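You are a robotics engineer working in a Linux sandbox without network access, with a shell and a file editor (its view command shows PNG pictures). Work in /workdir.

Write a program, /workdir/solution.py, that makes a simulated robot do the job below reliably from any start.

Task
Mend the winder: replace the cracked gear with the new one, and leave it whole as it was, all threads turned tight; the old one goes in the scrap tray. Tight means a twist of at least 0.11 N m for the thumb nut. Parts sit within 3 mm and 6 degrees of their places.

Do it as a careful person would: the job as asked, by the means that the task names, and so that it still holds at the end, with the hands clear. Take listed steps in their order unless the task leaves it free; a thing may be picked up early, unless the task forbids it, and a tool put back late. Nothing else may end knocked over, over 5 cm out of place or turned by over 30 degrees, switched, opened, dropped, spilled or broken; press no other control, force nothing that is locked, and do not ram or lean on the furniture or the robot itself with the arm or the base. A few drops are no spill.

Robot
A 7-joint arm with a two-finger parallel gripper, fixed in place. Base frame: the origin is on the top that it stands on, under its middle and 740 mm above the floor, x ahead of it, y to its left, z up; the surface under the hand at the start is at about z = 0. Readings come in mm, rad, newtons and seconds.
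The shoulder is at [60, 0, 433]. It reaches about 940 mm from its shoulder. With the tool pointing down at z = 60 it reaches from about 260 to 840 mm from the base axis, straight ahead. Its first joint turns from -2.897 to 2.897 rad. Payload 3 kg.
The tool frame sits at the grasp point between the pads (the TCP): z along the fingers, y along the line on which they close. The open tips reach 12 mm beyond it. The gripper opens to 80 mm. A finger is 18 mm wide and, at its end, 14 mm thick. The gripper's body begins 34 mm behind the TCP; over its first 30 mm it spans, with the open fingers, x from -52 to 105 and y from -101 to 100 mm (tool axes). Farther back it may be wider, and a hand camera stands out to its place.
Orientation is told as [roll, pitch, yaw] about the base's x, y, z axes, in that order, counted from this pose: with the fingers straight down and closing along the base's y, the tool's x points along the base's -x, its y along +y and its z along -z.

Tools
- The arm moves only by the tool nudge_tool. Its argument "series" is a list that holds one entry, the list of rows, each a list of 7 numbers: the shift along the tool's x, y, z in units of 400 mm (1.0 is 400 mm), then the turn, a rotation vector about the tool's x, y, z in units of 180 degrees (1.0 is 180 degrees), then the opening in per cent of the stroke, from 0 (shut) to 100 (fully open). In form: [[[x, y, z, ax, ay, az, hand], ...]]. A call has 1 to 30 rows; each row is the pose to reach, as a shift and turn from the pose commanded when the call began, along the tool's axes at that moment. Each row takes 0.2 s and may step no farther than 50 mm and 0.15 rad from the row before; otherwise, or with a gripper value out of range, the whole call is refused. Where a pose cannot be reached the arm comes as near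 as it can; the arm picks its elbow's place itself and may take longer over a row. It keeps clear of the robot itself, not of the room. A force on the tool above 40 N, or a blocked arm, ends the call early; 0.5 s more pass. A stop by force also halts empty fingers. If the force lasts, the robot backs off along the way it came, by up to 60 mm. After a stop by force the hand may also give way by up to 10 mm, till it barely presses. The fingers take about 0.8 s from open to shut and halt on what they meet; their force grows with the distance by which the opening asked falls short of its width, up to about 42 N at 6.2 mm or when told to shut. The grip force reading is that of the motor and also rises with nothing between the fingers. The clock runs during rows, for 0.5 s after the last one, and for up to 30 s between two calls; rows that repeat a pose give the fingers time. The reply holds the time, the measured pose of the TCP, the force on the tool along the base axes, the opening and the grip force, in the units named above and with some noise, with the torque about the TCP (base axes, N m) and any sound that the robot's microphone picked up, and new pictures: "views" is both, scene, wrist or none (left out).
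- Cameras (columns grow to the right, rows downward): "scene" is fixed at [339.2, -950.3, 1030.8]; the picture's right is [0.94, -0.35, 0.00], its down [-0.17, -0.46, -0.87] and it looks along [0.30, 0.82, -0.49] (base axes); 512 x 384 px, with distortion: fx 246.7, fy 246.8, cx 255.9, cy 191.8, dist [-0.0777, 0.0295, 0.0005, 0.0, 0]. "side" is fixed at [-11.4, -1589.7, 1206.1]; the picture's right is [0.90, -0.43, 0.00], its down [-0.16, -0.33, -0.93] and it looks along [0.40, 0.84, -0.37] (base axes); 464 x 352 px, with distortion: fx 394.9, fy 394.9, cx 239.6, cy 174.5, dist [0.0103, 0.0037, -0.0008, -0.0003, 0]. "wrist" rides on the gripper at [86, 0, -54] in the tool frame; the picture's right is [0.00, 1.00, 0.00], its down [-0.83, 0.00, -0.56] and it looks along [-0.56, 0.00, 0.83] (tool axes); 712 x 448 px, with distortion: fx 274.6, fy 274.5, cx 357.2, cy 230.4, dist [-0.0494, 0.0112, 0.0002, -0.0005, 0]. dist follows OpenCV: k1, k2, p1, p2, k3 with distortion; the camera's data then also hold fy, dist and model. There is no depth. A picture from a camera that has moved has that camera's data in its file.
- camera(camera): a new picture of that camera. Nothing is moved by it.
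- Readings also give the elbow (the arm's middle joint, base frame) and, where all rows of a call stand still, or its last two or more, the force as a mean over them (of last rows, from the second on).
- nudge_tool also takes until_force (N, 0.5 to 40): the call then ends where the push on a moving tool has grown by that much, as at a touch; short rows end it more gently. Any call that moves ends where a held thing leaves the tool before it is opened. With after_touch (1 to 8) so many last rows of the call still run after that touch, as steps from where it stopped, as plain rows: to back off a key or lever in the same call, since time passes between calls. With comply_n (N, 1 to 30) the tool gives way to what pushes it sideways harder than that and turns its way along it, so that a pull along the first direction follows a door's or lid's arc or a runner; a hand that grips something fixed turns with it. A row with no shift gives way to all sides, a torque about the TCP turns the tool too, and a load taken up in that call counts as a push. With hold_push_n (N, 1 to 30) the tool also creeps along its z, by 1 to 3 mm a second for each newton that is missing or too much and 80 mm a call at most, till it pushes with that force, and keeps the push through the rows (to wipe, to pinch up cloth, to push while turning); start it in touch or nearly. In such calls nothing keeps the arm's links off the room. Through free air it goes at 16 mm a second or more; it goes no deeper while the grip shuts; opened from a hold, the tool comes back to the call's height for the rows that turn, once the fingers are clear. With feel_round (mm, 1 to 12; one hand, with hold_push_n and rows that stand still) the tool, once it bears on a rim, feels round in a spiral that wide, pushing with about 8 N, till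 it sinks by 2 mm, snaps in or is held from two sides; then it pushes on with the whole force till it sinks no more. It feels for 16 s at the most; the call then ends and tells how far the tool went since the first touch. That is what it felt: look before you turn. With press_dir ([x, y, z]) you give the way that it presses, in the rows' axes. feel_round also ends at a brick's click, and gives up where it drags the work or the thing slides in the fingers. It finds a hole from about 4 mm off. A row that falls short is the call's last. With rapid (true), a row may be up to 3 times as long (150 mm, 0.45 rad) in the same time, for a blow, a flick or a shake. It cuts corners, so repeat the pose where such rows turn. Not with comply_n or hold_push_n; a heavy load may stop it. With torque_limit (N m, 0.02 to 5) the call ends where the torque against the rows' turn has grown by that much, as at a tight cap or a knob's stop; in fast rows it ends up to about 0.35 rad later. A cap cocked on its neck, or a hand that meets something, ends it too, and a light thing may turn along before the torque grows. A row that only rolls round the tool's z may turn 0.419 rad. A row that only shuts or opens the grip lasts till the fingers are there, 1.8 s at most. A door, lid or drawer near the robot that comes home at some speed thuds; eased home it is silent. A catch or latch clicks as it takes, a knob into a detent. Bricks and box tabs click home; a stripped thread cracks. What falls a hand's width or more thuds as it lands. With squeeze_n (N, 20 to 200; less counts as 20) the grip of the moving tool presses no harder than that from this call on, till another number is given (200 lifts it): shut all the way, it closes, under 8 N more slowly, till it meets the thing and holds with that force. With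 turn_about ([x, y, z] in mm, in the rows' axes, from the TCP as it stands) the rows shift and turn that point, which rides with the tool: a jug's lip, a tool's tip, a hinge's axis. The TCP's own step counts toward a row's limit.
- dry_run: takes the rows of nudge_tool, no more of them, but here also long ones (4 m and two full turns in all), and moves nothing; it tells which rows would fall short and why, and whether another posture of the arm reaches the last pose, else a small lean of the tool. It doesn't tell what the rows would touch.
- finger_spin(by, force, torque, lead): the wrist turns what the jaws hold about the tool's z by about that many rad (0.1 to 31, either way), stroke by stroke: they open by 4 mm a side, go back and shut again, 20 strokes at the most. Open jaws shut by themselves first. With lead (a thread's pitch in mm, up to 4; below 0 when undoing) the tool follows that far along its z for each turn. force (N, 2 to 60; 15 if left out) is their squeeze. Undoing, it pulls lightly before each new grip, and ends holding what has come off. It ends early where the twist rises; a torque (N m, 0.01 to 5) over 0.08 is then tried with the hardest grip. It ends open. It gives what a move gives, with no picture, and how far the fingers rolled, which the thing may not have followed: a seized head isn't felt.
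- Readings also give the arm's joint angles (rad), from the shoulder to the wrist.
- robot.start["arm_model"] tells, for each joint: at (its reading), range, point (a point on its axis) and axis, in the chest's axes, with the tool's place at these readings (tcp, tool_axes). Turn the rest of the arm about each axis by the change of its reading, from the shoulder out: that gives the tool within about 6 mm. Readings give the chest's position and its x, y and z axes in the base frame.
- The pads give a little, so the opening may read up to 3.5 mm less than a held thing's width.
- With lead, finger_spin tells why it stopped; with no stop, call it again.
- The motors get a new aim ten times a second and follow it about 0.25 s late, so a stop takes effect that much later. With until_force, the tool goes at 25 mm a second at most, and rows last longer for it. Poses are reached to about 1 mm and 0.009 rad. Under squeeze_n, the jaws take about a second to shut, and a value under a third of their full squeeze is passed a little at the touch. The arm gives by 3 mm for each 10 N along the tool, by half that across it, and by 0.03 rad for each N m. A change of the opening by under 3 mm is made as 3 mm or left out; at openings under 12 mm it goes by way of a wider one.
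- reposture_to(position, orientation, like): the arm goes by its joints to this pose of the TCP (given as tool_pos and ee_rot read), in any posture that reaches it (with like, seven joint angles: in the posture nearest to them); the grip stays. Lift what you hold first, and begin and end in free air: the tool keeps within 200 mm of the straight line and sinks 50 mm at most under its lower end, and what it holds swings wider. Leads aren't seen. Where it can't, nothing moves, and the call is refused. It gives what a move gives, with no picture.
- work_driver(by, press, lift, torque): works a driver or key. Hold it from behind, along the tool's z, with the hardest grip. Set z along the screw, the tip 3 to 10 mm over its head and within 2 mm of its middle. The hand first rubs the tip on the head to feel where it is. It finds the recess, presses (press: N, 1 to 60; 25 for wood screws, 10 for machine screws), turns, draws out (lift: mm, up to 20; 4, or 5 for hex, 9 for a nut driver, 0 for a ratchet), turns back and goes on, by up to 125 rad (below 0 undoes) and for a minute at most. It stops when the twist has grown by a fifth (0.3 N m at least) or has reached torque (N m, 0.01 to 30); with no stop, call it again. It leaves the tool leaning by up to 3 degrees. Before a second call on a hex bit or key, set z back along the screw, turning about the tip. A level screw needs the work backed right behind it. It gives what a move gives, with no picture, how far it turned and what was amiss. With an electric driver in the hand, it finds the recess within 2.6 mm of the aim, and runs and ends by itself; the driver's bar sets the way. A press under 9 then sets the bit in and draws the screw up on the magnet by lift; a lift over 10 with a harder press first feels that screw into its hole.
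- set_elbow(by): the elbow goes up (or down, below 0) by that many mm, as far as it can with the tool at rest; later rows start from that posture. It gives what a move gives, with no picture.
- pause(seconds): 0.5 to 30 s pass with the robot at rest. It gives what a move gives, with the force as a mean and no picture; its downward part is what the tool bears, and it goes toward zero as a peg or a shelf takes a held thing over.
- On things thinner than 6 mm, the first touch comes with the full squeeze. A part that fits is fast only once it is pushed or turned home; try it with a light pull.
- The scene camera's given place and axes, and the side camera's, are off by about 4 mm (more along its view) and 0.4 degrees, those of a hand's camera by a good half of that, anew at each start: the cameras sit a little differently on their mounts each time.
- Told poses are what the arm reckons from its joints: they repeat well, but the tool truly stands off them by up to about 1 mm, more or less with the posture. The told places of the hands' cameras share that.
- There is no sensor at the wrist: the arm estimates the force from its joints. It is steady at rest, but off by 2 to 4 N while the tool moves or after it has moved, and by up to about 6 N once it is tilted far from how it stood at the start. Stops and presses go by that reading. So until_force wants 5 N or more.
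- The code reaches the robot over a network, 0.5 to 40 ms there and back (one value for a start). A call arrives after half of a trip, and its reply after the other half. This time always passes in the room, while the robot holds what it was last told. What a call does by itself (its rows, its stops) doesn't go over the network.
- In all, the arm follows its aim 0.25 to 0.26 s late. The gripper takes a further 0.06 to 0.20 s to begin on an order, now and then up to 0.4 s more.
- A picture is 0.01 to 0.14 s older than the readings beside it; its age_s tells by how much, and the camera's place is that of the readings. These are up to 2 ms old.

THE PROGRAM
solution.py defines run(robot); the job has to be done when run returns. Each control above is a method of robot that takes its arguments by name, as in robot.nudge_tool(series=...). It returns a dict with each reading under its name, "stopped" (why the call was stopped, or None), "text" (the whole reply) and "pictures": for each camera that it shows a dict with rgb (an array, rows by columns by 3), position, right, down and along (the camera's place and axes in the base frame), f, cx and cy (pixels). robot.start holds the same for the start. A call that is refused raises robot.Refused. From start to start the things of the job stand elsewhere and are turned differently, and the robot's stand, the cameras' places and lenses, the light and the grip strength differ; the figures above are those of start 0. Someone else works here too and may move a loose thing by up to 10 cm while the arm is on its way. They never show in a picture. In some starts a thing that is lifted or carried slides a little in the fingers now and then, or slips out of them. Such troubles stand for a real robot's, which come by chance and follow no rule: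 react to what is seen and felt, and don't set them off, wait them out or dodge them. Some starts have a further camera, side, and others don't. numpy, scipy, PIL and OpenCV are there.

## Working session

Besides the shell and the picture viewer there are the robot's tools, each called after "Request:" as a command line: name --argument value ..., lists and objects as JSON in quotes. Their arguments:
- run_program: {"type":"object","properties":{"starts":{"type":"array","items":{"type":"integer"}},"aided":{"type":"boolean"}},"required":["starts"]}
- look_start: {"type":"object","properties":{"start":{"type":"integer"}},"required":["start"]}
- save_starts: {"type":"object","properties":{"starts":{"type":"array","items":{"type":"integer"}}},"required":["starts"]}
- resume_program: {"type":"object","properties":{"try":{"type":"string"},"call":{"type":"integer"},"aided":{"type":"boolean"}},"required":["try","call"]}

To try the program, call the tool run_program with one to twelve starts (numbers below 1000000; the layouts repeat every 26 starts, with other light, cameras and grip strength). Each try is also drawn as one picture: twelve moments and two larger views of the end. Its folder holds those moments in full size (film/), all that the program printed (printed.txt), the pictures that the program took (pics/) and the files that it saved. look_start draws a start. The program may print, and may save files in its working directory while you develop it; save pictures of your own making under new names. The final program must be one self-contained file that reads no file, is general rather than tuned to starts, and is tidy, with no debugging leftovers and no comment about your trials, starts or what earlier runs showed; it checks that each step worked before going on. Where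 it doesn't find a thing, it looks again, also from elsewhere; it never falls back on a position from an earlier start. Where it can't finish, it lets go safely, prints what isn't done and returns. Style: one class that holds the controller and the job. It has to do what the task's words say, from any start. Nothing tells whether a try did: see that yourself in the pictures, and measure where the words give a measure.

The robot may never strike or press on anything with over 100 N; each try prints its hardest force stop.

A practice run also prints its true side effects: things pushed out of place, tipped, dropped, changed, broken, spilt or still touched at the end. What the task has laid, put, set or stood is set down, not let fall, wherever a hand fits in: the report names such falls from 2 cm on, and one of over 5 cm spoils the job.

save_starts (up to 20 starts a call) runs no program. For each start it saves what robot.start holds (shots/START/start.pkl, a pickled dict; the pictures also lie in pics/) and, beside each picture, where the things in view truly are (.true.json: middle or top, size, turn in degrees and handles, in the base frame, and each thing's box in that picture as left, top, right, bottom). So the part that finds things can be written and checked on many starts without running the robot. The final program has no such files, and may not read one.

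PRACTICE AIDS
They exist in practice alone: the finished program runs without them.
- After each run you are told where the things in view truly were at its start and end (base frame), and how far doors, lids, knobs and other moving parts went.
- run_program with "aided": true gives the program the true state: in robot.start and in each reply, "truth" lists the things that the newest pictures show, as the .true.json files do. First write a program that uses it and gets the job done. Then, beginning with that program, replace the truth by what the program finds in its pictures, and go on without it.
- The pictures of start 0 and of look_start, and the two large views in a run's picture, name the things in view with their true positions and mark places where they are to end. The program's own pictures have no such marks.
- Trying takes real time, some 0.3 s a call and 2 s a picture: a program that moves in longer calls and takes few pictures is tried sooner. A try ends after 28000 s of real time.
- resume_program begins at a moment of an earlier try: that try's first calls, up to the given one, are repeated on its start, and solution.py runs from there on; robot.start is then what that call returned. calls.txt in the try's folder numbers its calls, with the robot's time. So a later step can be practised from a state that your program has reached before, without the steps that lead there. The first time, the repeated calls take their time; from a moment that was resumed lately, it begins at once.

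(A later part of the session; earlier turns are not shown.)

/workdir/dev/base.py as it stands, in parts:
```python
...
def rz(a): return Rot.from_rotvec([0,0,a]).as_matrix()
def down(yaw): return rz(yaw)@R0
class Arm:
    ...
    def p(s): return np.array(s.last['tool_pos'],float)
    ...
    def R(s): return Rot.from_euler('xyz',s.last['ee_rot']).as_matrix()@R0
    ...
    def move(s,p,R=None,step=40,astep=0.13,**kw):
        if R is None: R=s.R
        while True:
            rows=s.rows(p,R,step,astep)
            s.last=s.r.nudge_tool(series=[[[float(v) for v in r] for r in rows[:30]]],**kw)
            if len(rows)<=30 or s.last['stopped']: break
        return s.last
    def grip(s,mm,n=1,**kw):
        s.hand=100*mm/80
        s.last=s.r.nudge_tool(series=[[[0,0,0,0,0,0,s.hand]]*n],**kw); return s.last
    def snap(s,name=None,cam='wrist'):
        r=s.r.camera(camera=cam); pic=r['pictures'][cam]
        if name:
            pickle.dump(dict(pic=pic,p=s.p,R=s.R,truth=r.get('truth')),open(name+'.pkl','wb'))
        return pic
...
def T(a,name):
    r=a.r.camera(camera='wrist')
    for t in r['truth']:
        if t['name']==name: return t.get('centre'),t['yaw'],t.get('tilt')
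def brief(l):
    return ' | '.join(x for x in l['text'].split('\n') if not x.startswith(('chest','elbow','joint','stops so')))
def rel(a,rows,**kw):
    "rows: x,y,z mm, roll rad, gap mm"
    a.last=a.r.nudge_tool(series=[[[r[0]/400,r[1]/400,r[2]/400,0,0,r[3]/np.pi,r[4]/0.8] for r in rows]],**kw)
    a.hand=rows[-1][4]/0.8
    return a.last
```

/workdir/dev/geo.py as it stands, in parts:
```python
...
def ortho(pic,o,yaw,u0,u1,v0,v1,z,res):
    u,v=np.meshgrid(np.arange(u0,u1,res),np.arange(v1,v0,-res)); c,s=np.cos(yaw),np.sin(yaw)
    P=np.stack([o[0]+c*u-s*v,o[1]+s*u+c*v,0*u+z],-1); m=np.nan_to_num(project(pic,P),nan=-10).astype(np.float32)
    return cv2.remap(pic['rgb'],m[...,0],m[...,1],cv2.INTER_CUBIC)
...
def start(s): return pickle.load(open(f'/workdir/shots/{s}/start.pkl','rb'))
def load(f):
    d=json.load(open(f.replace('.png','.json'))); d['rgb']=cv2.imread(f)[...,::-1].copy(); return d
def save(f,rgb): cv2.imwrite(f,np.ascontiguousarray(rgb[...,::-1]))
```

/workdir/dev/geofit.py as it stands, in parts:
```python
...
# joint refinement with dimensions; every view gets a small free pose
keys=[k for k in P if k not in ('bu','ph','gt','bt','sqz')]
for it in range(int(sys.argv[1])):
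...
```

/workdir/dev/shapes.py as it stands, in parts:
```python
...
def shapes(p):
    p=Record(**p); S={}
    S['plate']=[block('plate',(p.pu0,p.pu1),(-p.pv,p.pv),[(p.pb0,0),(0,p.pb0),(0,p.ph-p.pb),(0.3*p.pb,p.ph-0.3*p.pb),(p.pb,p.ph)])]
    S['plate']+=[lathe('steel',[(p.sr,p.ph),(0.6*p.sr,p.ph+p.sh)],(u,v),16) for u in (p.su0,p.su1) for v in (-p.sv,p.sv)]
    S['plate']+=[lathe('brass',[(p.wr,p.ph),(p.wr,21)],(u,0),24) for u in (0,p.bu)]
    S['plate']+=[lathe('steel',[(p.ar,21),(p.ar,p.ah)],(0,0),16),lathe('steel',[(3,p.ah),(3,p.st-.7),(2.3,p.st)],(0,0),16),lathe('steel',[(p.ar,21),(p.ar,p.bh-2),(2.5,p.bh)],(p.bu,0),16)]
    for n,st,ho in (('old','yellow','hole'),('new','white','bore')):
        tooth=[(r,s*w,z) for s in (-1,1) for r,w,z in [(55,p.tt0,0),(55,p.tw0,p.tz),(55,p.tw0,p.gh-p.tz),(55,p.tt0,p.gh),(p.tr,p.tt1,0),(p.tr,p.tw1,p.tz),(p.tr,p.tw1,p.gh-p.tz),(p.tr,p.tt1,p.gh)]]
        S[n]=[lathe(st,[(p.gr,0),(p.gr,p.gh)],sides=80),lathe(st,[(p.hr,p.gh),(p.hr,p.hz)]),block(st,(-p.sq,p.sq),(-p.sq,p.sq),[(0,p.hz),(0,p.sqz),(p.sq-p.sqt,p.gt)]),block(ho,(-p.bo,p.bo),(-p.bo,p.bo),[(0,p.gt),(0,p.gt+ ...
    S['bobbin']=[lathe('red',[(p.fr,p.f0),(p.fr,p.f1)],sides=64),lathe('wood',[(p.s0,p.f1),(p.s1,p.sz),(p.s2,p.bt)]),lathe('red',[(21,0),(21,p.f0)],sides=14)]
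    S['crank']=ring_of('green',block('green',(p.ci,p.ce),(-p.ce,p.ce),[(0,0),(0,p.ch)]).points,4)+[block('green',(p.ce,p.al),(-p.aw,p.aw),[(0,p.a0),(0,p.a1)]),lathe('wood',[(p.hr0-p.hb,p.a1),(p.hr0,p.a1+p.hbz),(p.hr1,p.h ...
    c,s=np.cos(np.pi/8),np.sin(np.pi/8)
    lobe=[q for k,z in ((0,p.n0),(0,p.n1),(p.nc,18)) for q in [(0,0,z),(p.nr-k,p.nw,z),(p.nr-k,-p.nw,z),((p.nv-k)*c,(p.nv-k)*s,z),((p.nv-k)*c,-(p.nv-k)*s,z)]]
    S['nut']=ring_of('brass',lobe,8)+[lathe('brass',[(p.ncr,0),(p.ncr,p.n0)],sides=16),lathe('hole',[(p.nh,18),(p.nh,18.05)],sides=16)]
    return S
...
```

```bash
cd /workdir/dev && python3 - <<'E'
import json,re
P=json.load(open('P.json')); P.update(pb=2.5,pb0=2.,pv=50.5,pu0=-204,pu1=113,ph=18.,sh=1.5,wz=20.,sz0=0.5,ah=66.,hb=2.5,hbz=4.)
json.dump(P,open('P.json','w'))
s=open('shapes.py').read()
s=s.replace("[(p.wr,p.ph),(p.wr,21)]","[(p.wr,p.ph),(p.wr,p.wz)]").replace("(p.ar,21)","(p.ar,p.wz)").replace("[(p.sr,p.ph),(0.6*p.sr,p.ph+p.sh)]","[(p.sr,p.ph),(p.sr,p.ph+p.sz0),(0.6*p.sr,p.ph+p.sh)]")
open('shapes.py','w').write(s)
s=open('geofit.py').read()
s=s.replace("('bu','ph','gt','bt','sqz')","('bu','gt','bt','sqz','sz0')")
# tie the table level of the plate to the parts on it
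open('geofit.py','w').write(s)
E
python3 geofit.py 12 | cut -c1-1300 | grep -v "^\[(" | tail -13
```

```text
11 13454 0.341 0.05
{'pu0': -204.98, 'pu1': 114.74, 'pv': 51.93, 'ph': 18.54, 'pb': 4.46, 'su0': -191.66, 'su1': 101.38, 'sv': 38.08, 'sr': 5.52, 'sh': 0.55, 'wr': 11.93, 'bu': -81.0, 'ar': 4.06, 'ah': 65.03, 'st': 74.81, 'bh': 69.97, 'gr': 56.99, 'gh': 11.85, 'tr': 62.77, 'tw0': 3.63, 'tw1': 0.99, 'tt0': 1.97, 'tt1': 0.54, 'tz': 3.13, 'hr': 14.52, 'hz': 35.48, 'sq': 7.8, 'sqt': 6.98, 'sqz': 42.0, 'bo': 4.33, 'gt': 44.0, 'fr': 45.97, 'f0': 16.53, 'f1': 20.67, 's0': 20.19, 's1': 15.25, 'sz': 108.87, 's2': 13.58, 'bt': 112.0, 'ce': 14.89, 'ch': 9.4, 'ci': 8.34, 'aw': 7.82, 'a0': 0.4, 'a1': 8.99, 'al': 54.97, 'hu': 45.29, 'hr0': 8.92, 'hr1': 8.91, 'hz1': 42.14, 'ht': 44.68, 'hr2': 7.74, 'nr': 13.65, 'nv': 12.65, 'n0': 4.49, 'n1': 15.93, 'nc': 1.89, 'ncr': 9.3, 'nh': 3.04, 'nw': 0.95, 'pb0': 2.73, 'hb': 3.37, 'hbz': 6.17, 'wz': 21.04, 'sz0': 0.5}
[ 1.97568542 -1.90256029 -2.46174892] [-0.00242997 -0.00198246  0.00029845]
    plate [548.85 251.61   0.09] [-0.03  0.04 45.1 ]; old [-0.24  0.05 20.96] [ 0.02 -0.05  0.02]; bobbin [-81.36  -0.15  20.8 ] [ 0.04 -0.04 -0.08]; crank [-0.18  0.05 56.27] [0.39 3.62 0.05]; nut [-0.31 -0.12 66.91] [-0.   -0.05 24.44]; new [233.06  44.25   0.14] [   0.07   -0.02 -107.02];
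    plate [547.71 251.6   -0.2 ] [-0.02  0.03 45.11]; new [232.88  44.04   0.34] [   0.03   -0.01 -107.23]; bobbin [-220.06 -151.5     0.13] [ 0.01 -0.03 -0.13]; crank [ -41.33 -149.23    0.2 ] [ 0.01 -0.03 -1.29]; nut [  79.28 -151.84    0.22] [-0.01 -0.03 44.99];
    plate [548.97 251.36   0.07] [-0.01 -0.02 45.14]; old [ 0.05  0.25 20.95] [ 0.02  0.01 -0.05]; bobbin [-81.37   0.33  20.98] [ 0.04 -0.01 -0.14]; crank [-0.16  0.22 56.73] [ 1.77  3.84 -0.04]; new [234.33  44.09  -0.11] [  -0.      0.02 -106.98];
    plate [548.73 251.06   0.04] [-0.02  0.01 44.96]; old [ 0.53 -0.4  88.04] [-0.22 -0.11 -0.03];
    plate [548.52 251.32   0.02] [-0.04 -0.04 44.98]; old [ 0.11 -0.05 20.98] [ 0.06  0.02 -0.02];
    plate [548.92 251.63   0.  ] [-0.    0.   45.12]; old [-0.15 -0.37 21.  ] [ 0.   -0.   -0.12]; bobbin [-81.57  -0.58  95.92] [-0.19 -0.42 -0.14];
    plate [548.94 251.56   0.  ] [ 0.   -0.01 45.3 ]; old [ 0.01  0.24 20.92] [ 0.    0.01 -0.2 ]; bobbin [-81.27   0.38  21.01] [ 0.    0.01 -0.31]; crank [ 0.29  0.28 88.64] [-0.03  4.15 -0.84];
    plate [548.42 251.17   0.  ] [ 0.   -0.01 45.22]; old [ 0.48  0.22 20.98] [ 0.    0.01 -0.06]; bobbin [-80.93   0.32  20.95] [-0.01  0.02 -0.22]; crank [ 0.04  0.31 56.69] [2.61 4.25 0.05]; nut [  0.21  -1.01 132.6 ] [-0.09 -0.52 45.05];
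    plate [548.12 251.07   0.01] [ 0.   -0.   45.03]; nut [  79.92 -150.96   -0.01] [-0.    0.   45.42];
    plate [546.15 250.39  -0.  ] [-0.   -0.   44.93]; crank [ -40.07 -150.93   -0.  ] [0.   0.   0.07];
```

```bash
cd /workdir && cat dev/base.py > solution.py; cat >> solution.py <<'E'
def run(robot):
    a=Arm(robot); d=np.radians
    G=np.array([548.3,251.3,0.]); Y=d(45); D=down(Y+d(22.5))
    a.move([460,200,400],D); a.grip(40); a.move(G+[0,0,130],D); a.move(G+[0,0,95],D); a.move(G+[0,0,85],D,step=3)
    def rep(tag,tr=False):
        l=a.last; print(tag,round(np.degrees(l['ee_rot'][2]),1),l['ft_torque'][2],l['finger_gap'],l['grip_force'],l['stopped'] or '',l.get('sound',''),T(a,'thumb nut')[1] if tr else '')
    rep('open')
    rel(a,[[0,0,0,0,0]],squeeze_n=200); rep('shut',1)
    for i in range(12): rel(a,[[0,0,0,-0.04,0]]); rep('undo',i%4==3)
    for i in range(50):
        rel(a,[[0,0,0,0.03,0]]); rep('tight',i%5==4)
        if 'crack' in a.last['text']: print(a.last['text']); break
E
```

```text
(no output)
```

Request:
run_program --starts '[0]' --aided true

```text
start 0: the program ran to its end; ended at 55 s after 82 calls; force stops 0; side effects: yw nut is still touched; picture: runs/011_start0/film.png
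truly, at the start (base frame, mm): new gear middle [681.0, 446.0, 22.0], turned -62.0 degrees; bobbin middle [491.0, 194.0, 77.0], turned 45.0 degrees; crank middle [563.0, 266.0, 78.0], turned 45.0 degrees; thumb nut middle [548.0, 251.0, 76.0], turned 45.0 degrees; cracked gear middle [548.0, 251.0, 43.0], turned 45.0 degrees; scrap tray top [269.0, -141.0, 4.0], turned 45.0 degrees; leaflet middle [312.0, 340.0, 133.0], turned 34.0 degrees
truly, at the end (base frame, mm): new gear middle [681.0, 446.0, 22.0], turned -62.0 degrees; bobbin middle [491.0, 194.0, 77.0], turned 45.0 degrees; crank middle [563.0, 267.0, 78.0], turned 45.0 degrees; thumb nut middle [548.0, 251.0, 76.0], turned 45.0 degrees; cracked gear middle [548.0, 251.0, 43.0], turned 45.0 degrees; scrap tray top [269.0, -141.0, 4.0], turned 45.0 degrees; leaflet middle [312.0, 340.0, 133.0], turned 34.0 degrees
open 67.6 0.07 40.1 0.1   
shut 67.7 0.08 25.5 42.5   45.0
undo 69.3 -0.08 25.5 41.8   
undo 72.0 -0.17 25.5 42.3   
undo 74.0 -0.17 25.5 41.9   
undo 76.2 -0.15 25.5 42.0   54.0
undo 78.6 -0.11 25.5 42.0   
undo 80.9 0.01 25.5 41.6   
undo 83.2 0.02 25.5 41.7   
undo 85.6 -0.01 25.5 42.2   63.0
undo 88.0 0.01 25.5 42.0   
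undo 90.2 0.02 25.5 41.6   
undo 92.7 0.06 25.5 42.1   
undo 94.8 0.07 25.5 41.7   72.0
tight 93.6 0.14 25.5 42.3   
tight 91.8 0.17 25.5 41.8   
tight 90.0 0.14 25.5 41.6   
tight 88.6 0.16 25.5 42.2   
tight 86.6 0.17 25.5 42.1   64.0
tight 85.1 0.23 25.5 42.6   
tight 83.2 0.27 25.5 41.9   
tight 81.8 0.3 25.5 42.3   
tight 80.0 0.33 25.5 42.1   
tight 78.2 0.3 25.5 41.5   56.0
tight 76.4 0.3 25.5 42.0   
tight 74.8 0.33 25.5 41.9   
tight 73.2 0.34 25.5 41.9   
tight 71.6 0.34 25.5 42.1   
tight 69.9 0.34 25.5 41.8   47.0
tight 67.9 0.33 25.5 42.1   
tight 67.0 0.67 25.5 41.9   
tight 65.4 0.89 25.5 42.0   
tight 63.9 0.87 25.8 42.3   
tight 62.2 0.84 26.2 42.0   45.0
tight 60.2 0.77 26.5 42.1   
tight 58.6 0.64 26.5 41.8   
tight 56.8 0.68 26.9 42.0   
tight 54.9 0.66 26.9 42.3   
tight 53.0 0.6 27.2 42.5   45.0
tight 51.3 0.48 27.2 41.7   
tight 49.6 0.42 27.2 42.3   
tight 47.6 0.45 27.2 42.0   
tight 45.8 0.37 27.2 41.7   
tight 44.1 0.33 27.2 42.6   45.0
tight 42.4 0.26 27.2 42.2   
tight 40.5 0.28 27.2 42.5   
tight 38.9 0.24 27.2 41.7   
tight 36.8 0.19 27.2 42.7   
tight 35.0 0.15 26.9 42.0   45.0
tight 33.6 0.13 26.9 42.2   
tight 31.6 0.13 26.5 41.8   
tight 29.7 0.03 26.2 41.6   
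tight 28.0 0.06 26.2 41.9   
tight 26.3 -0.03 25.8 42.4   45.0
tight 24.5 -0.05 25.5 42.0   
tight 23.4 0.29 25.5 42.2   
tight 22.3 0.53 25.5 41.6   
tight 21.1 0.79 25.5 42.2   
tight 19.0 0.77 25.8 42.2   45.0
tight 17.2 0.66 26.2 42.1   
tight 15.3 0.61 26.5 42.1   
tight 13.8 0.57 26.5 42.0   
tight 12.0 0.63 26.9 42.0   
tight 10.0 0.58 26.9 42.1   45.0
```

```bash
cd /workdir && cat $(ls -d runs/* | tail -1)/printed.txt | head -30
```

```text
open 67.6 0.07 40.1 0.1   
shut 67.7 0.08 25.5 42.5   45.0
undo 69.3 -0.08 25.5 41.8   
undo 72.0 -0.17 25.5 42.3   
undo 74.0 -0.17 25.5 41.9   
undo 76.2 -0.15 25.5 42.0   54.0
undo 78.6 -0.11 25.5 42.0   
undo 80.9 0.01 25.5 41.6   
undo 83.2 0.02 25.5 41.7   
undo 85.6 -0.01 25.5 42.2   63.0
undo 88.0 0.01 25.5 42.0   
undo 90.2 0.02 25.5 41.6   
undo 92.7 0.06 25.5 42.1   
undo 94.8 0.07 25.5 41.7   72.0
tight 93.6 0.14 25.5 42.3   
tight 91.8 0.17 25.5 41.8   
tight 90.0 0.14 25.5 41.6   
tight 88.6 0.16 25.5 42.2   
tight 86.6 0.17 25.5 42.1   64.0
tight 85.1 0.23 25.5 42.6   
tight 83.2 0.27 25.5 41.9   
tight 81.8 0.3 25.5 42.3   
tight 80.0 0.33 25.5 42.1   
tight 78.2 0.3 25.5 41.5   56.0
tight 76.4 0.3 25.5 42.0   
tight 74.8 0.33 25.5 41.9   
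tight 73.2 0.34 25.5 41.9   
tight 71.6 0.34 25.5 42.1   
tight 69.9 0.34 25.5 41.8   47.0
tight 67.9 0.33 25.5 42.1   
```

```bash
cd /workdir && cat dev/base.py > solution.py; cat >> solution.py <<'E'
def run(robot):
    a=Arm(robot); d=np.radians
    g=np.array([828,-373,0.]); rad=np.arctan2(g[1],g[0]-60)
    def P(lean,flip): return rz(rad)@Rot.from_rotvec([0,-d(lean),0]).as_matrix()@down(flip)
    a.move([500,-250,400],down(rad)); a.grip(0)
    def dry(p,R):
        dd=a.R.T@(p-a.p); w=Rot.from_matrix(a.R.T@R).as_rotvec()
        r=robot.dry_run(series=[[[float(x) for x in list(dd/400)+list(w/np.pi)+[0]]]]); return r
    r=dry(g+[0,0,24],P(0,0)); print({k:v for k,v in r.items() if k not in('truth','text')},r['text'])
    for lean in (0,10,20,25):
        for Rr in (760,770,780,790,800,810,820,830,840):
            r=dry(np.array([60+Rr*np.cos(rad),Rr*np.sin(rad),24]),P(lean,0)); print(lean,Rr,r['text'][:150].replace('\n',' '))
            if 'short' in r['text'] and 'no row' not in r['text']: break
    w=np.array([-np.cos(d(6)),-np.sin(d(6)),0]); c=g+44*w
    a.move([650,-380,300],P(20,0))
    l=a.move(c+[0,0,110],P(20,0)); print(brief(l)); a.snap('over')
    l=a.move(c+[0,0,40],P(20,0),step=15,until_force=8); print(brief(l))
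    l=a.move(c+[0,0,18],P(20,0),step=1.5,until_force=6); print(brief(l),l['joint angles']); a.snap('touch')
    for k in range(4):
        p=a.p+25*w
        l=a.move(p,a.R,step=4,hold_push_n=6,press_dir=[float(x) for x in a.R.T@[0,0,-1]]); print(brief(l),T(a,'new gear'))
    a.move(a.p+[0,0,100]); a.snap('after')
E
cd dev; cat > t.py <<'E'
from geo import *
ims=[]
for s,c in [(4,'scene'),(11,'side'),(20,'wrist')]:
    im=ortho(start(s)['pictures'][c],[0,0],0,-250,250,-250,300,100,1)
    for u in range(-250,250,50): cv2.line(im,(u+250,0),(u+250,550),(255,255,0) if u else (255,0,0),1)
    for v in range(-250,300,50): cv2.line(im,(0,300-v),(500,300-v),(255,255,0) if v else (255,0,0),1)
    ims.append(im)
save('a.png',np.hstack(ims))
E
python3 t.py
```

```text
(no output)
```

Request:
run_program --starts '[7]' --aided true

```text
start 7: the program ran to its end; ended at 23 s after 47 calls; force stops 0; side effects: none; picture: runs/012_start7/film.png
truly, at the start (base frame, mm): new gear middle [828.0, -373.0, 22.0], turned 154.0 degrees; bobbin middle [534.0, -260.0, 77.0], turned 0.0 degrees; crank middle [637.0, -260.0, 78.0], turned 0.0 degrees; thumb nut middle [615.0, -260.0, 76.0], turned 0.0 degrees; cracked gear middle [615.0, -260.0, 43.0], turned 0.0 degrees; scrap tray top [140.0, -340.0, 4.0], turned 0.0 degrees; leaflet middle [424.0, -38.0, 133.0], turned -5.0 degrees
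truly, at the end (base frame, mm): new gear middle [739.0, -385.0, 22.0], turned 154.0 degrees; bobbin middle [534.0, -260.0, 77.0], turned 0.0 degrees; crank middle [637.0, -260.0, 78.0], turned 0.0 degrees; cracked gear middle [615.0, -260.0, 43.0], turned 0.0 degrees; scrap tray top [140.0, -340.0, 4.0], turned 0.0 degrees; leaflet middle [424.0, -38.0, 133.0], turned -5.0 degrees
from here)
10 760 every row is in reach
10 770 every row is in reach
10 780 every row is in reach
10 790 every row is in reach
10 800 every row is in reach
10 810 would fall short: row 1 (row 1: the arm is stretched; short by 4.0 mm and 0.0 rad; no clear posture reaches the last pose from here)
20 760 every row is in reach
20 770 every row is in reach
20 780 every row is in reach
20 790 every row is in reach
20 800 every row is in reach
20 810 every row is in reach
20 820 every row is in reach
20 830 every row is in reach
20 840 would fall short: row 1 (row 1: the arm is stretched; short by 12.0 mm and 0.0 rad; no clear posture reaches the last pose from here)
25 760 every row is in reach
25 770 every row is in reach
25 780 every row is in reach
25 790 every row is in reach
25 800 every row is in reach
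25 810 every row is in reach
25 820 every row is in reach
25 830 every row is in reach
25 840 every row is in reach
time: 7.7 | tool_pos: [786.3, -377.8, 111.7] | ee_rot: [-0.002, -0.354, -0.45] | force: [-1.0, 0.0, -1.8] | ft_torque: [-0.16, -0.23, -0.13] | finger_gap: 0.0 | grip_force: 33.8
time: 11.1 | tool_pos: [783.5, -377.7, 39.2] | ee_rot: [-0.002, -0.354, -0.45] | force: [-0.7, 0.8, -0.2] | ft_torque: [-0.1, -0.08, 0.08] | finger_gap: 0.0 | grip_force: 33.9
time: 14.0 | tool_pos: [785.0, -377.8, 27.0] | ee_rot: [0.003, -0.346, -0.452] | force: [-0.5, 1.4, 0.8] | ft_torque: [-0.16, -0.03, 0.13] | finger_gap: 0.0 | grip_force: 33.8 | stopped in row 12: the force on the tool changed by as much as was asked; the commanded pose now lies on the row's line, as far along as the tool got [-0.286, 1.506, -0.372, 0.808, 0.606, 0.555, -0.271]
time: 16.0 | tool_pos: [760.5, -380.1, 27.0] | ee_rot: [0.005, -0.349, -0.452] | force: [-4.2, 3.6, 12.0] | ft_torque: [0.15, -0.08, 0.04] | finger_gap: 0.0 | grip_force: 34.0 ([809.0, -376.0, 22.0], 154.0, 0)
time: 17.9 | tool_pos: [736.4, -382.6, 26.5] | ee_rot: [0.005, -0.351, -0.452] | force: [1.1, 1.5, 6.5] | ft_torque: [0.06, 0.02, -0.08] | finger_gap: 0.0 | grip_force: 33.2 ([790.0, -379.0, 22.0], 154.0, 0)
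time: 19.9 | tool_pos: [710.4, -385.5, 26.7] | ee_rot: [0.004, -0.349, -0.452] | force: [-2.1, 0.2, 4.2] | ft_torque: [0.21, -0.12, 0.07] | finger_gap: 0.0 | grip_force: 33.8 ([764.0, -382.0, 22.0], 154.0, 0)
time: 21.9 | tool_pos: [685.9, -387.8, 26.7] | ee_rot: [0.003, -0.351, -0.45] | force: [1.0, -0.7, 3.4] | ft_torque: [0.22, -0.14, 0.03] | finger_gap: 0.0 | grip_force: 33.3 ([739.0, -385.0, 22.0], 154.0, 0)
```

```bash
cd /workdir && cat $(ls -d runs/* | tail -1)/printed.txt | head -32 | cut -c1-420
```

```text
{'stopped': None, 'would fall short': 'row 1 (row 1: the arm is stretched; short by 88.0 mm and 0.0 rad; no clear posture reaches the last pose from here)', 'pictures': {}} would fall short: row 1 (row 1: the arm is stretched; short by 88.0 mm and 0.0 rad; no clear posture reaches the last pose from here)
0 760 every row is in reach
0 770 every row is in reach
0 780 every row is in reach
0 790 would fall short: row 1 (row 1: the arm is stretched; short by 14.0 mm and 0.0 rad; no clear posture reaches the last pose from here)
10 760 every row is in reach
10 770 every row is in reach
10 780 every row is in reach
10 790 every row is in reach
10 800 every row is in reach
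10 810 would fall short: row 1 (row 1: the arm is stretched; short by 4.0 mm and 0.0 rad; no clear posture reaches the last pose from here)
20 760 every row is in reach
20 770 every row is in reach
20 780 every row is in reach
20 790 every row is in reach
20 800 every row is in reach
20 810 every row is in reach
20 820 every row is in reach
20 830 every row is in reach
20 840 would fall short: row 1 (row 1: the arm is stretched; short by 12.0 mm and 0.0 rad; no clear posture reaches the last pose from here)
25 760 every row is in reach
25 770 every row is in reach
25 780 every row is in reach
25 790 every row is in reach
25 800 every row is in reach
25 810 every row is in reach
25 820 every row is in reach
25 830 every row is in reach
25 840 every row is in reach
time: 7.7 | tool_pos: [786.3, -377.8, 111.7] | ee_rot: [-0.002, -0.354, -0.45] | force: [-1.0, 0.0, -1.8] | ft_torque: [-0.16, -0.23, -0.13] | finger_gap: 0.0 | grip_force: 33.8
time: 11.1 | tool_pos: [783.5, -377.7, 39.2] | ee_rot: [-0.002, -0.354, -0.45] | force: [-0.7, 0.8, -0.2] | ft_torque: [-0.1, -0.08, 0.08] | finger_gap: 0.0 | grip_force: 33.9
time: 14.0 | tool_pos: [785.0, -377.8, 27.0] | ee_rot: [0.003, -0.346, -0.452] | force: [-0.5, 1.4, 0.8] | ft_torque: [-0.16, -0.03, 0.13] | finger_gap: 0.0 | grip_force: 33.8 | stopped in row 12: the force on the tool changed by as much as was asked; the commanded pose now lies on the row's line, as far along as the tool got [-0.286, 1.506, -0.372, 0.808, 0.606, 0.555, -0.271]
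```

View /workdir/dev/a.png

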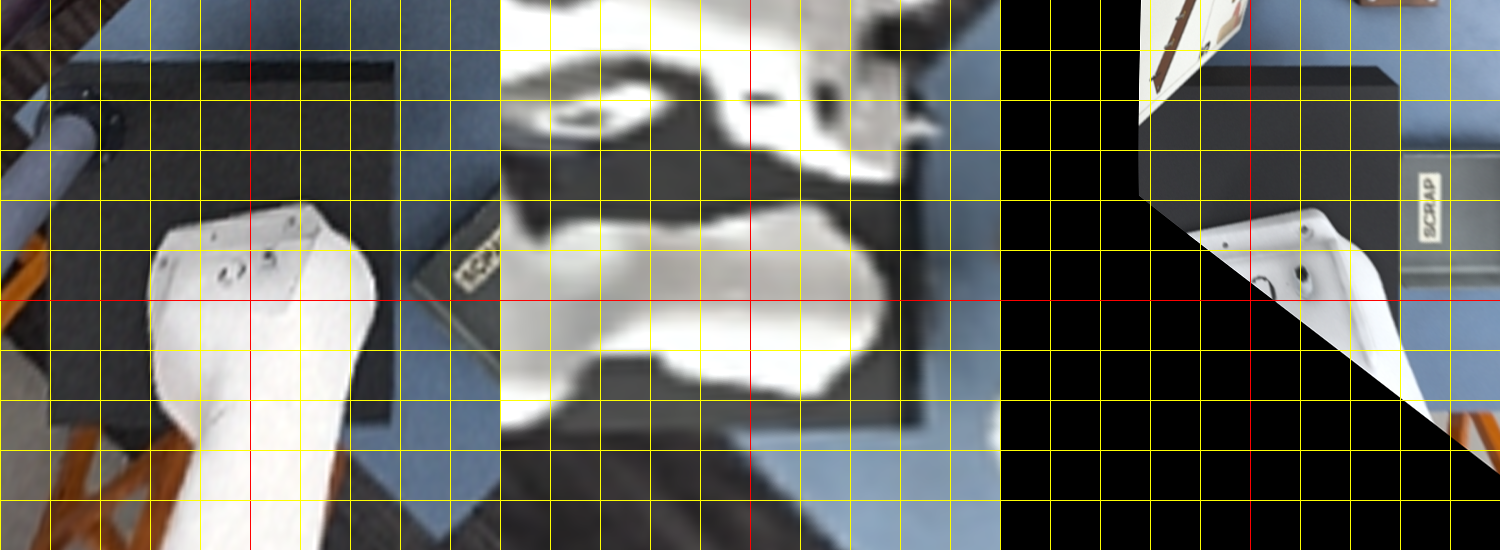

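```bash
cd /workdir; ls; ls dev runs; cat dev/vis.py
```

```text
dev
pics
runs
shots
solution.py
start0
dev:
P.json
a.png
b.png
base.py
crop.py
geo.py
geofit.py
groups.pkl
lay.py
pk.py
shapes.py
summ.py
t.py
vis.py
w0.png
w1.png
w2.png

runs:
003_start0
004_start0
005_start0
006_start0
007_start0
008_start0
009_start0
010_start0
011_start0
012_start7
from types import SimpleNamespace as Record

import cv2
import numpy as np
from scipy.spatial import ConvexHull
from scipy.spatial.transform import Rotation

COLOURS = {
    'table': (118, 140, 172), 'plate': (128, 85, 60), 'brass': (160, 118, 25),
    'steel': (165, 165, 168), 'yellow': (195, 155, 62), 'white': (225, 222, 212),
    'red': (175, 58, 52), 'wood': (185, 135, 85), 'green': (45, 92, 68),
    'hole': (35, 24, 14), 'bore': (62, 58, 50), 'tray': (112, 118, 120), 'finger': (50, 50, 52)}
STUFF = {name: number for number, name in enumerate(COLOURS)}


def turn(vector):
    return Rotation.from_rotvec(vector).as_matrix()


def pose(position=(0, 0, 0), axes=np.eye(3)):
    matrix = np.eye(4)
    matrix[:3, :3], matrix[:3, 3] = axes, position
    return matrix


def upright(position, yaw):
    return pose(position, turn([0, 0, yaw]))


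def apply(matrix, points):
    return np.asarray(points, float) @ matrix[:3, :3].T + matrix[:3, 3]


def yaw_of(matrix):
    return np.arctan2(matrix[1, 0], matrix[0, 0])


def solid(stuff, points):
    """A convex body with its face planes and its edges."""
    points = np.asarray(points, float)
    hull = ConvexHull(points)
    planes = hull.equations
    face, corner = np.nonzero(hull.neighbors > np.arange(len(planes))[:, None])
    other = hull.neighbors[face, corner]
    sharp = (planes[face, :3] * planes[other, :3]).sum(1) < 0.99999
    face, corner, other = face[sharp], corner[sharp], other[sharp]
    ends = np.stack([hull.simplices[face, (corner + k) % 3] for k in (1, 2)], 1)
    middle = (points.min(0) + points.max(0)) / 2
    return Record(stuff=STUFF[stuff], points=points, ends=ends, middle=middle,
                  sides=np.stack([planes[face], planes[other]], 1),
                  planes=np.unique(planes.round(6), axis=0),
                  radius=np.linalg.norm(points - middle, axis=1).max())


def lathe(stuff, profile, at=(0, 0), sides=32):
    angles = np.arange(sides) * 2 * np.pi / sides
    return solid(stuff, [(at[0] + r * np.cos(a), at[1] + r * np.sin(a), z)
                         for r, z in profile for a in angles])


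def block(stuff, xs, ys, profile):
    return solid(stuff, [(x + i * inset, y + j * inset, z) for inset, z in profile
                         for x, i in zip(xs, (1, -1)) for y, j in zip(ys, (1, -1))])


def ring_of(stuff, points, count):
    return [solid(stuff, np.asarray(points) @ turn([0, 0, 2 * np.pi * k / count]).T) for k in range(count)]


def tint(rgb):
    """Colour in a form that shade and exposure change little."""
    logs = np.log(np.asarray(rgb, np.float32) + 10)
    return logs - 0.7 * logs.mean(-1, keepdims=True)


TINTS = tint(list(COLOURS.values()))


def make_view(picture, mount=np.eye(4)):
    u, _, vt = np.linalg.svd(np.column_stack([picture[k] for k in ('right', 'down', 'along')]))
    told = pose(picture['position'], u @ vt)
    rgb = cv2.GaussianBlur(picture['rgb'].astype(np.float32), (0, 0), 0.6)
    return Record(told=told, camera=told @ mount, rgb=rgb, tint=tint(rgb), hand=[],
                  focal=np.array([picture['f'], picture.get('fy', picture['f'])]),
                  centre=np.array([picture['cx'], picture['cy']]),
                  dist=np.array(picture.get('dist', np.zeros(5)), float))


def distort(view, flat):
    k1, k2, p1, p2, k3 = view.dist
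    x, y = flat[..., 0], flat[..., 1]
    r2 = x * x + y * y
    gain = 1 + r2 * (k1 + r2 * (k2 + r2 * k3))
    return np.stack([x * gain + 2 * p1 * x * y + p2 * (r2 + 2 * x * x),
                     y * gain + 2 * p2 * x * y + p1 * (r2 + 2 * y * y)], -1)


def project(view, points):
    """Pixels of base-frame points; those far outside the lens's field land outside the picture."""
    local = (points - view.camera[:3, 3]) @ view.camera[:3, :3]
    flat = local[..., :2] / np.maximum(local[..., 2:], 1e-3)
    flat = np.where(np.abs(flat).max(-1, keepdims=True) < 1.7, flat, 1.7)
    return distort(view, flat) * view.focal + view.centre


def rays(view, pixels):
    seen = (pixels - view.centre) / view.focal
    flat = seen.copy()
    for _ in range(6):
        flat += seen - distort(view, flat)
    ways = np.column_stack([flat, np.ones(len(flat))]) @ view.camera[:3, :3].T
    return ways / np.linalg.norm(ways, axis=1, keepdims=True)


def in_picture(view, pixels, margin=0):
    return ((pixels >= margin) & (pixels <= np.array(view.rgb.shape[1::-1]) - 1 - margin)).all(-1)


def sample(image, pixels):
    pixels = pixels.astype(np.float32)
    return cv2.remap(image, pixels[..., 0], pixels[..., 1], cv2.INTER_LINEAR, borderMode=cv2.BORDER_REPLICATE)


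def cast(view, pixels, things):
    """What the model shows at these pixels: its stuff, the index of its thing and its distance."""
    ways = rays(view, pixels)
    stuff, owner = np.zeros(len(ways), int), np.full(len(ways), -1)
    depth = np.full(len(ways), np.inf)
    for index, thing in enumerate(list(things) + view.hand):
        eye = apply(np.linalg.inv(thing.pose), view.camera[:3, 3])
        local = ways @ thing.pose[:3, :3]
        for body in thing.shape:
            offset = body.middle - eye
            near = np.nonzero((local @ offset) ** 2 > offset @ offset - body.radius ** 2)[0]
            if not len(near):
                continue
            slope = local[near] @ body.planes[:, :3].T + 1e-12
            crossing = -(body.planes[:, :3] @ eye + body.planes[:, 3]) / slope
            enter = np.where(slope < 0, crossing, 0).max(1)
            first = (enter > 0) & (enter < np.where(slope > 0, crossing, np.inf).min(1)) & (enter < depth[near])
            near = near[first]
            stuff[near], owner[near], depth[near] = body.stuff, index, enter[first]
    return stuff, owner, depth


def outline(view, things, index, spacing=3.0):
    """Points on the visible borders between one thing's stuffs and what lies beside them."""
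    thing = things[index]
    eye = np.append(apply(np.linalg.inv(thing.pose), view.camera[:3, 3]), 1)
    ends, middles, stuff, tags = [], [], [], []
    for number, body in enumerate(thing.shape):
        front = body.sides @ eye > 0
        rim = body.ends[front[:, 0] != front[:, 1]]
        ends.append(body.points[rim])
        middles += [body.middle] * len(rim)
        stuff += [body.stuff] * len(rim)
        tags += [(number, a, b) for a, b in rim]
    ends = np.concatenate(ends)
    spans = np.linalg.norm(ends[:, 1] - ends[:, 0], axis=1) * view.focal[0]
    spans /= np.linalg.norm(ends.mean(1) - eye[:3], axis=1) * spacing
    counts = np.ceil(spans).astype(int)
    edge = np.repeat(np.arange(len(ends)), counts)
    share = (np.arange(len(edge)) - (np.cumsum(counts) - counts)[edge] + 0.5) / counts[edge]
    way = ends[edge, 1] - ends[edge, 0]
    points = ends[edge, 0] + way * share[:, None]
    pixels = project(view, apply(thing.pose, points))
    tangent = (project(view, apply(thing.pose, points + 0.01 * way)) - pixels) * 100 / counts[edge, None]
    length = np.linalg.norm(tangent, axis=1) + 1e-9
    normals = tangent[:, ::-1] * [1, -1] / length[:, None]
    inward = project(view, apply(thing.pose, 0.95 * points + 0.05 * np.array(middles)[edge])) - pixels
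    normals *= -np.sign((inward * normals).sum(1))[:, None]
    keep = np.nonzero(in_picture(view, pixels, 4) & (length > 0.4))[0]
    beside = np.concatenate([pixels[keep] + k * normals[keep] for k in (-1.0, 1.5)])
    (inner, outer), (owner, neighbour), _ = (x.reshape(2, -1) for x in cast(view, beside, things))
    seen = (owner == index) & (inner == np.array(stuff)[edge][keep]) & (outer != inner) & (neighbour < len(things))
    keep = keep[seen]
    return Record(points=points[keep], normals=normals[keep], weights=np.minimum(length[keep] / spacing, 1),
                  inner=inner[seen], outer=outer[seen], tags=np.array(tags)[edge][keep], share=share[keep])


def find_edges(view, pixels, border, reach):
    """How far along each normal the expected change of colour lies, and how plain it is (0 to 1)."""
    steps = np.arange(-reach - 3, reach + 3.1, 0.5)
    track = pixels[:, None] + steps[None, :, None] * border.normals[:, None]
    tints, colours = sample(view.tint, track), sample(view.rgb, track)
    expected = TINTS[border.outer] - TINTS[border.inner]
    size = np.linalg.norm(expected, axis=1, keepdims=True)
    change = tints[:, 8:-4] - tints[:, 4:-8]
    along = (change * (expected / size)[:, None]).sum(2)
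    across = np.sqrt(np.maximum((change ** 2).sum(2) - along ** 2, 0))
    score = (along - 0.5 * across) / size
    best = np.argmax(score * (1 - 0.3 * (steps[6:-6] / reach) ** 2), 1)
    rows = np.arange(len(best))
    window = colours[rows[:, None], best[:, None] + np.arange(1, 12)]
    contrast = window[:, 8] - window[:, 2]
    slope = np.maximum((np.diff(window, axis=1) * contrast[:, None]).sum(2), 0) ** 2
    slope *= np.hanning(14)[2:-2] ** 0.5
    shift = slope @ np.arange(-2.25, 2.3, 0.5) / (slope.sum(1) + 1e-9)
    return steps[best + 6] + shift, np.clip((score[rows, best] - 0.08) / 0.17, 0, 1)


def pixel_slopes(view, points, normals):
    """Pixels along the normals for each mm that the points move along the base axes."""
    pixels = project(view, points)
    return pixels, np.column_stack([((project(view, points + 0.1 * e) - pixels) * normals).sum(1) * 10
                                    for e in np.eye(3)])


def fit(views, things, free, reaches=(8, 4, 2, 2), mount=None):
    """Moves things (and the camera's mount, if given) till their outlines lie on the pictures' edges.

    free maps a thing's index to the spread allowed round its present pose: three shifts in mm and
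    three turns in rad, in base axes. Each such thing gets a `match`, the share of its outline that
    was found, and a `spread`, the uncertainty of its pose.
    """
    spreads = np.concatenate(list(free.values()) + [[2.5, 2.5, 2.5, 0.006, 0.006, 0.006]])
    if mount is None:
        spreads[-6:] = 1e-6
    moved = np.zeros(len(spreads))
    for reach in reaches:
        terms = []
        for view in views:
            for slot, index in enumerate(free):
                border = outline(view, things, index)
                if len(border.points):
                    pixels = project(view, apply(things[index].pose, border.points))
                    offset, plain = find_edges(view, pixels, border, reach)
                    terms.append((view, slot, things[index], border, pixels + offset[:, None] * border.normals, plain))
        for tolerance in np.array([1.0, 0.7, 0.5, 0.5]) * (reach + 1):
            normal, pull = np.diag(spreads ** -2.0), -moved / spreads ** 2
            tally = np.full((len(free), 2), [0, 1e-9])
            for view, slot, thing, border, edges, plain in terms:
                points = apply(thing.pose, border.points)
                pixels, slopes = pixel_slopes(view, points, border.normals)
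                miss = ((edges - pixels) * border.normals).sum(1)
                rows = np.zeros((len(miss), len(spreads)))
                rows[:, 6 * slot:6 * slot + 6] = np.hstack([slopes, np.cross(points - thing.pose[:3, 3], slopes)])
                eye, axes = view.camera[:3, 3], view.camera[:3, :3]
                rows[:, -6:] = -np.hstack([slopes @ axes, np.cross(points - eye, slopes) @ axes])
                weights = border.weights * plain * np.maximum(1 - (miss / tolerance) ** 2, 0) ** 2
                normal += rows.T @ (rows * weights[:, None])
                pull += rows.T @ (miss * weights)
                tally[slot] += (border.weights * plain)[np.abs(miss) < 1].sum(), border.weights.sum()
            step = np.linalg.solve(normal, pull)
            moved += step
            for slot, index in enumerate(free):
                thing, part = things[index], step[6 * slot:6 * slot + 6]
                thing.pose = pose(thing.pose[:3, 3] + part[:3], turn(part[3:]) @ thing.pose[:3, :3])
            if mount is not None:
                mount = mount @ pose(step[-6:-3], turn(step[-3:]))
                for view in views:
                    view.camera = view.told @ mount
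    errors = np.sqrt(np.diag(np.linalg.inv(normal)))
    for slot, index in enumerate(free):
        things[index].match = tally[slot, 0] / tally[slot, 1]
        things[index].support = tally[slot, 0]
        things[index].spread = errors[6 * slot:6 * slot + 6]
    return mount
```

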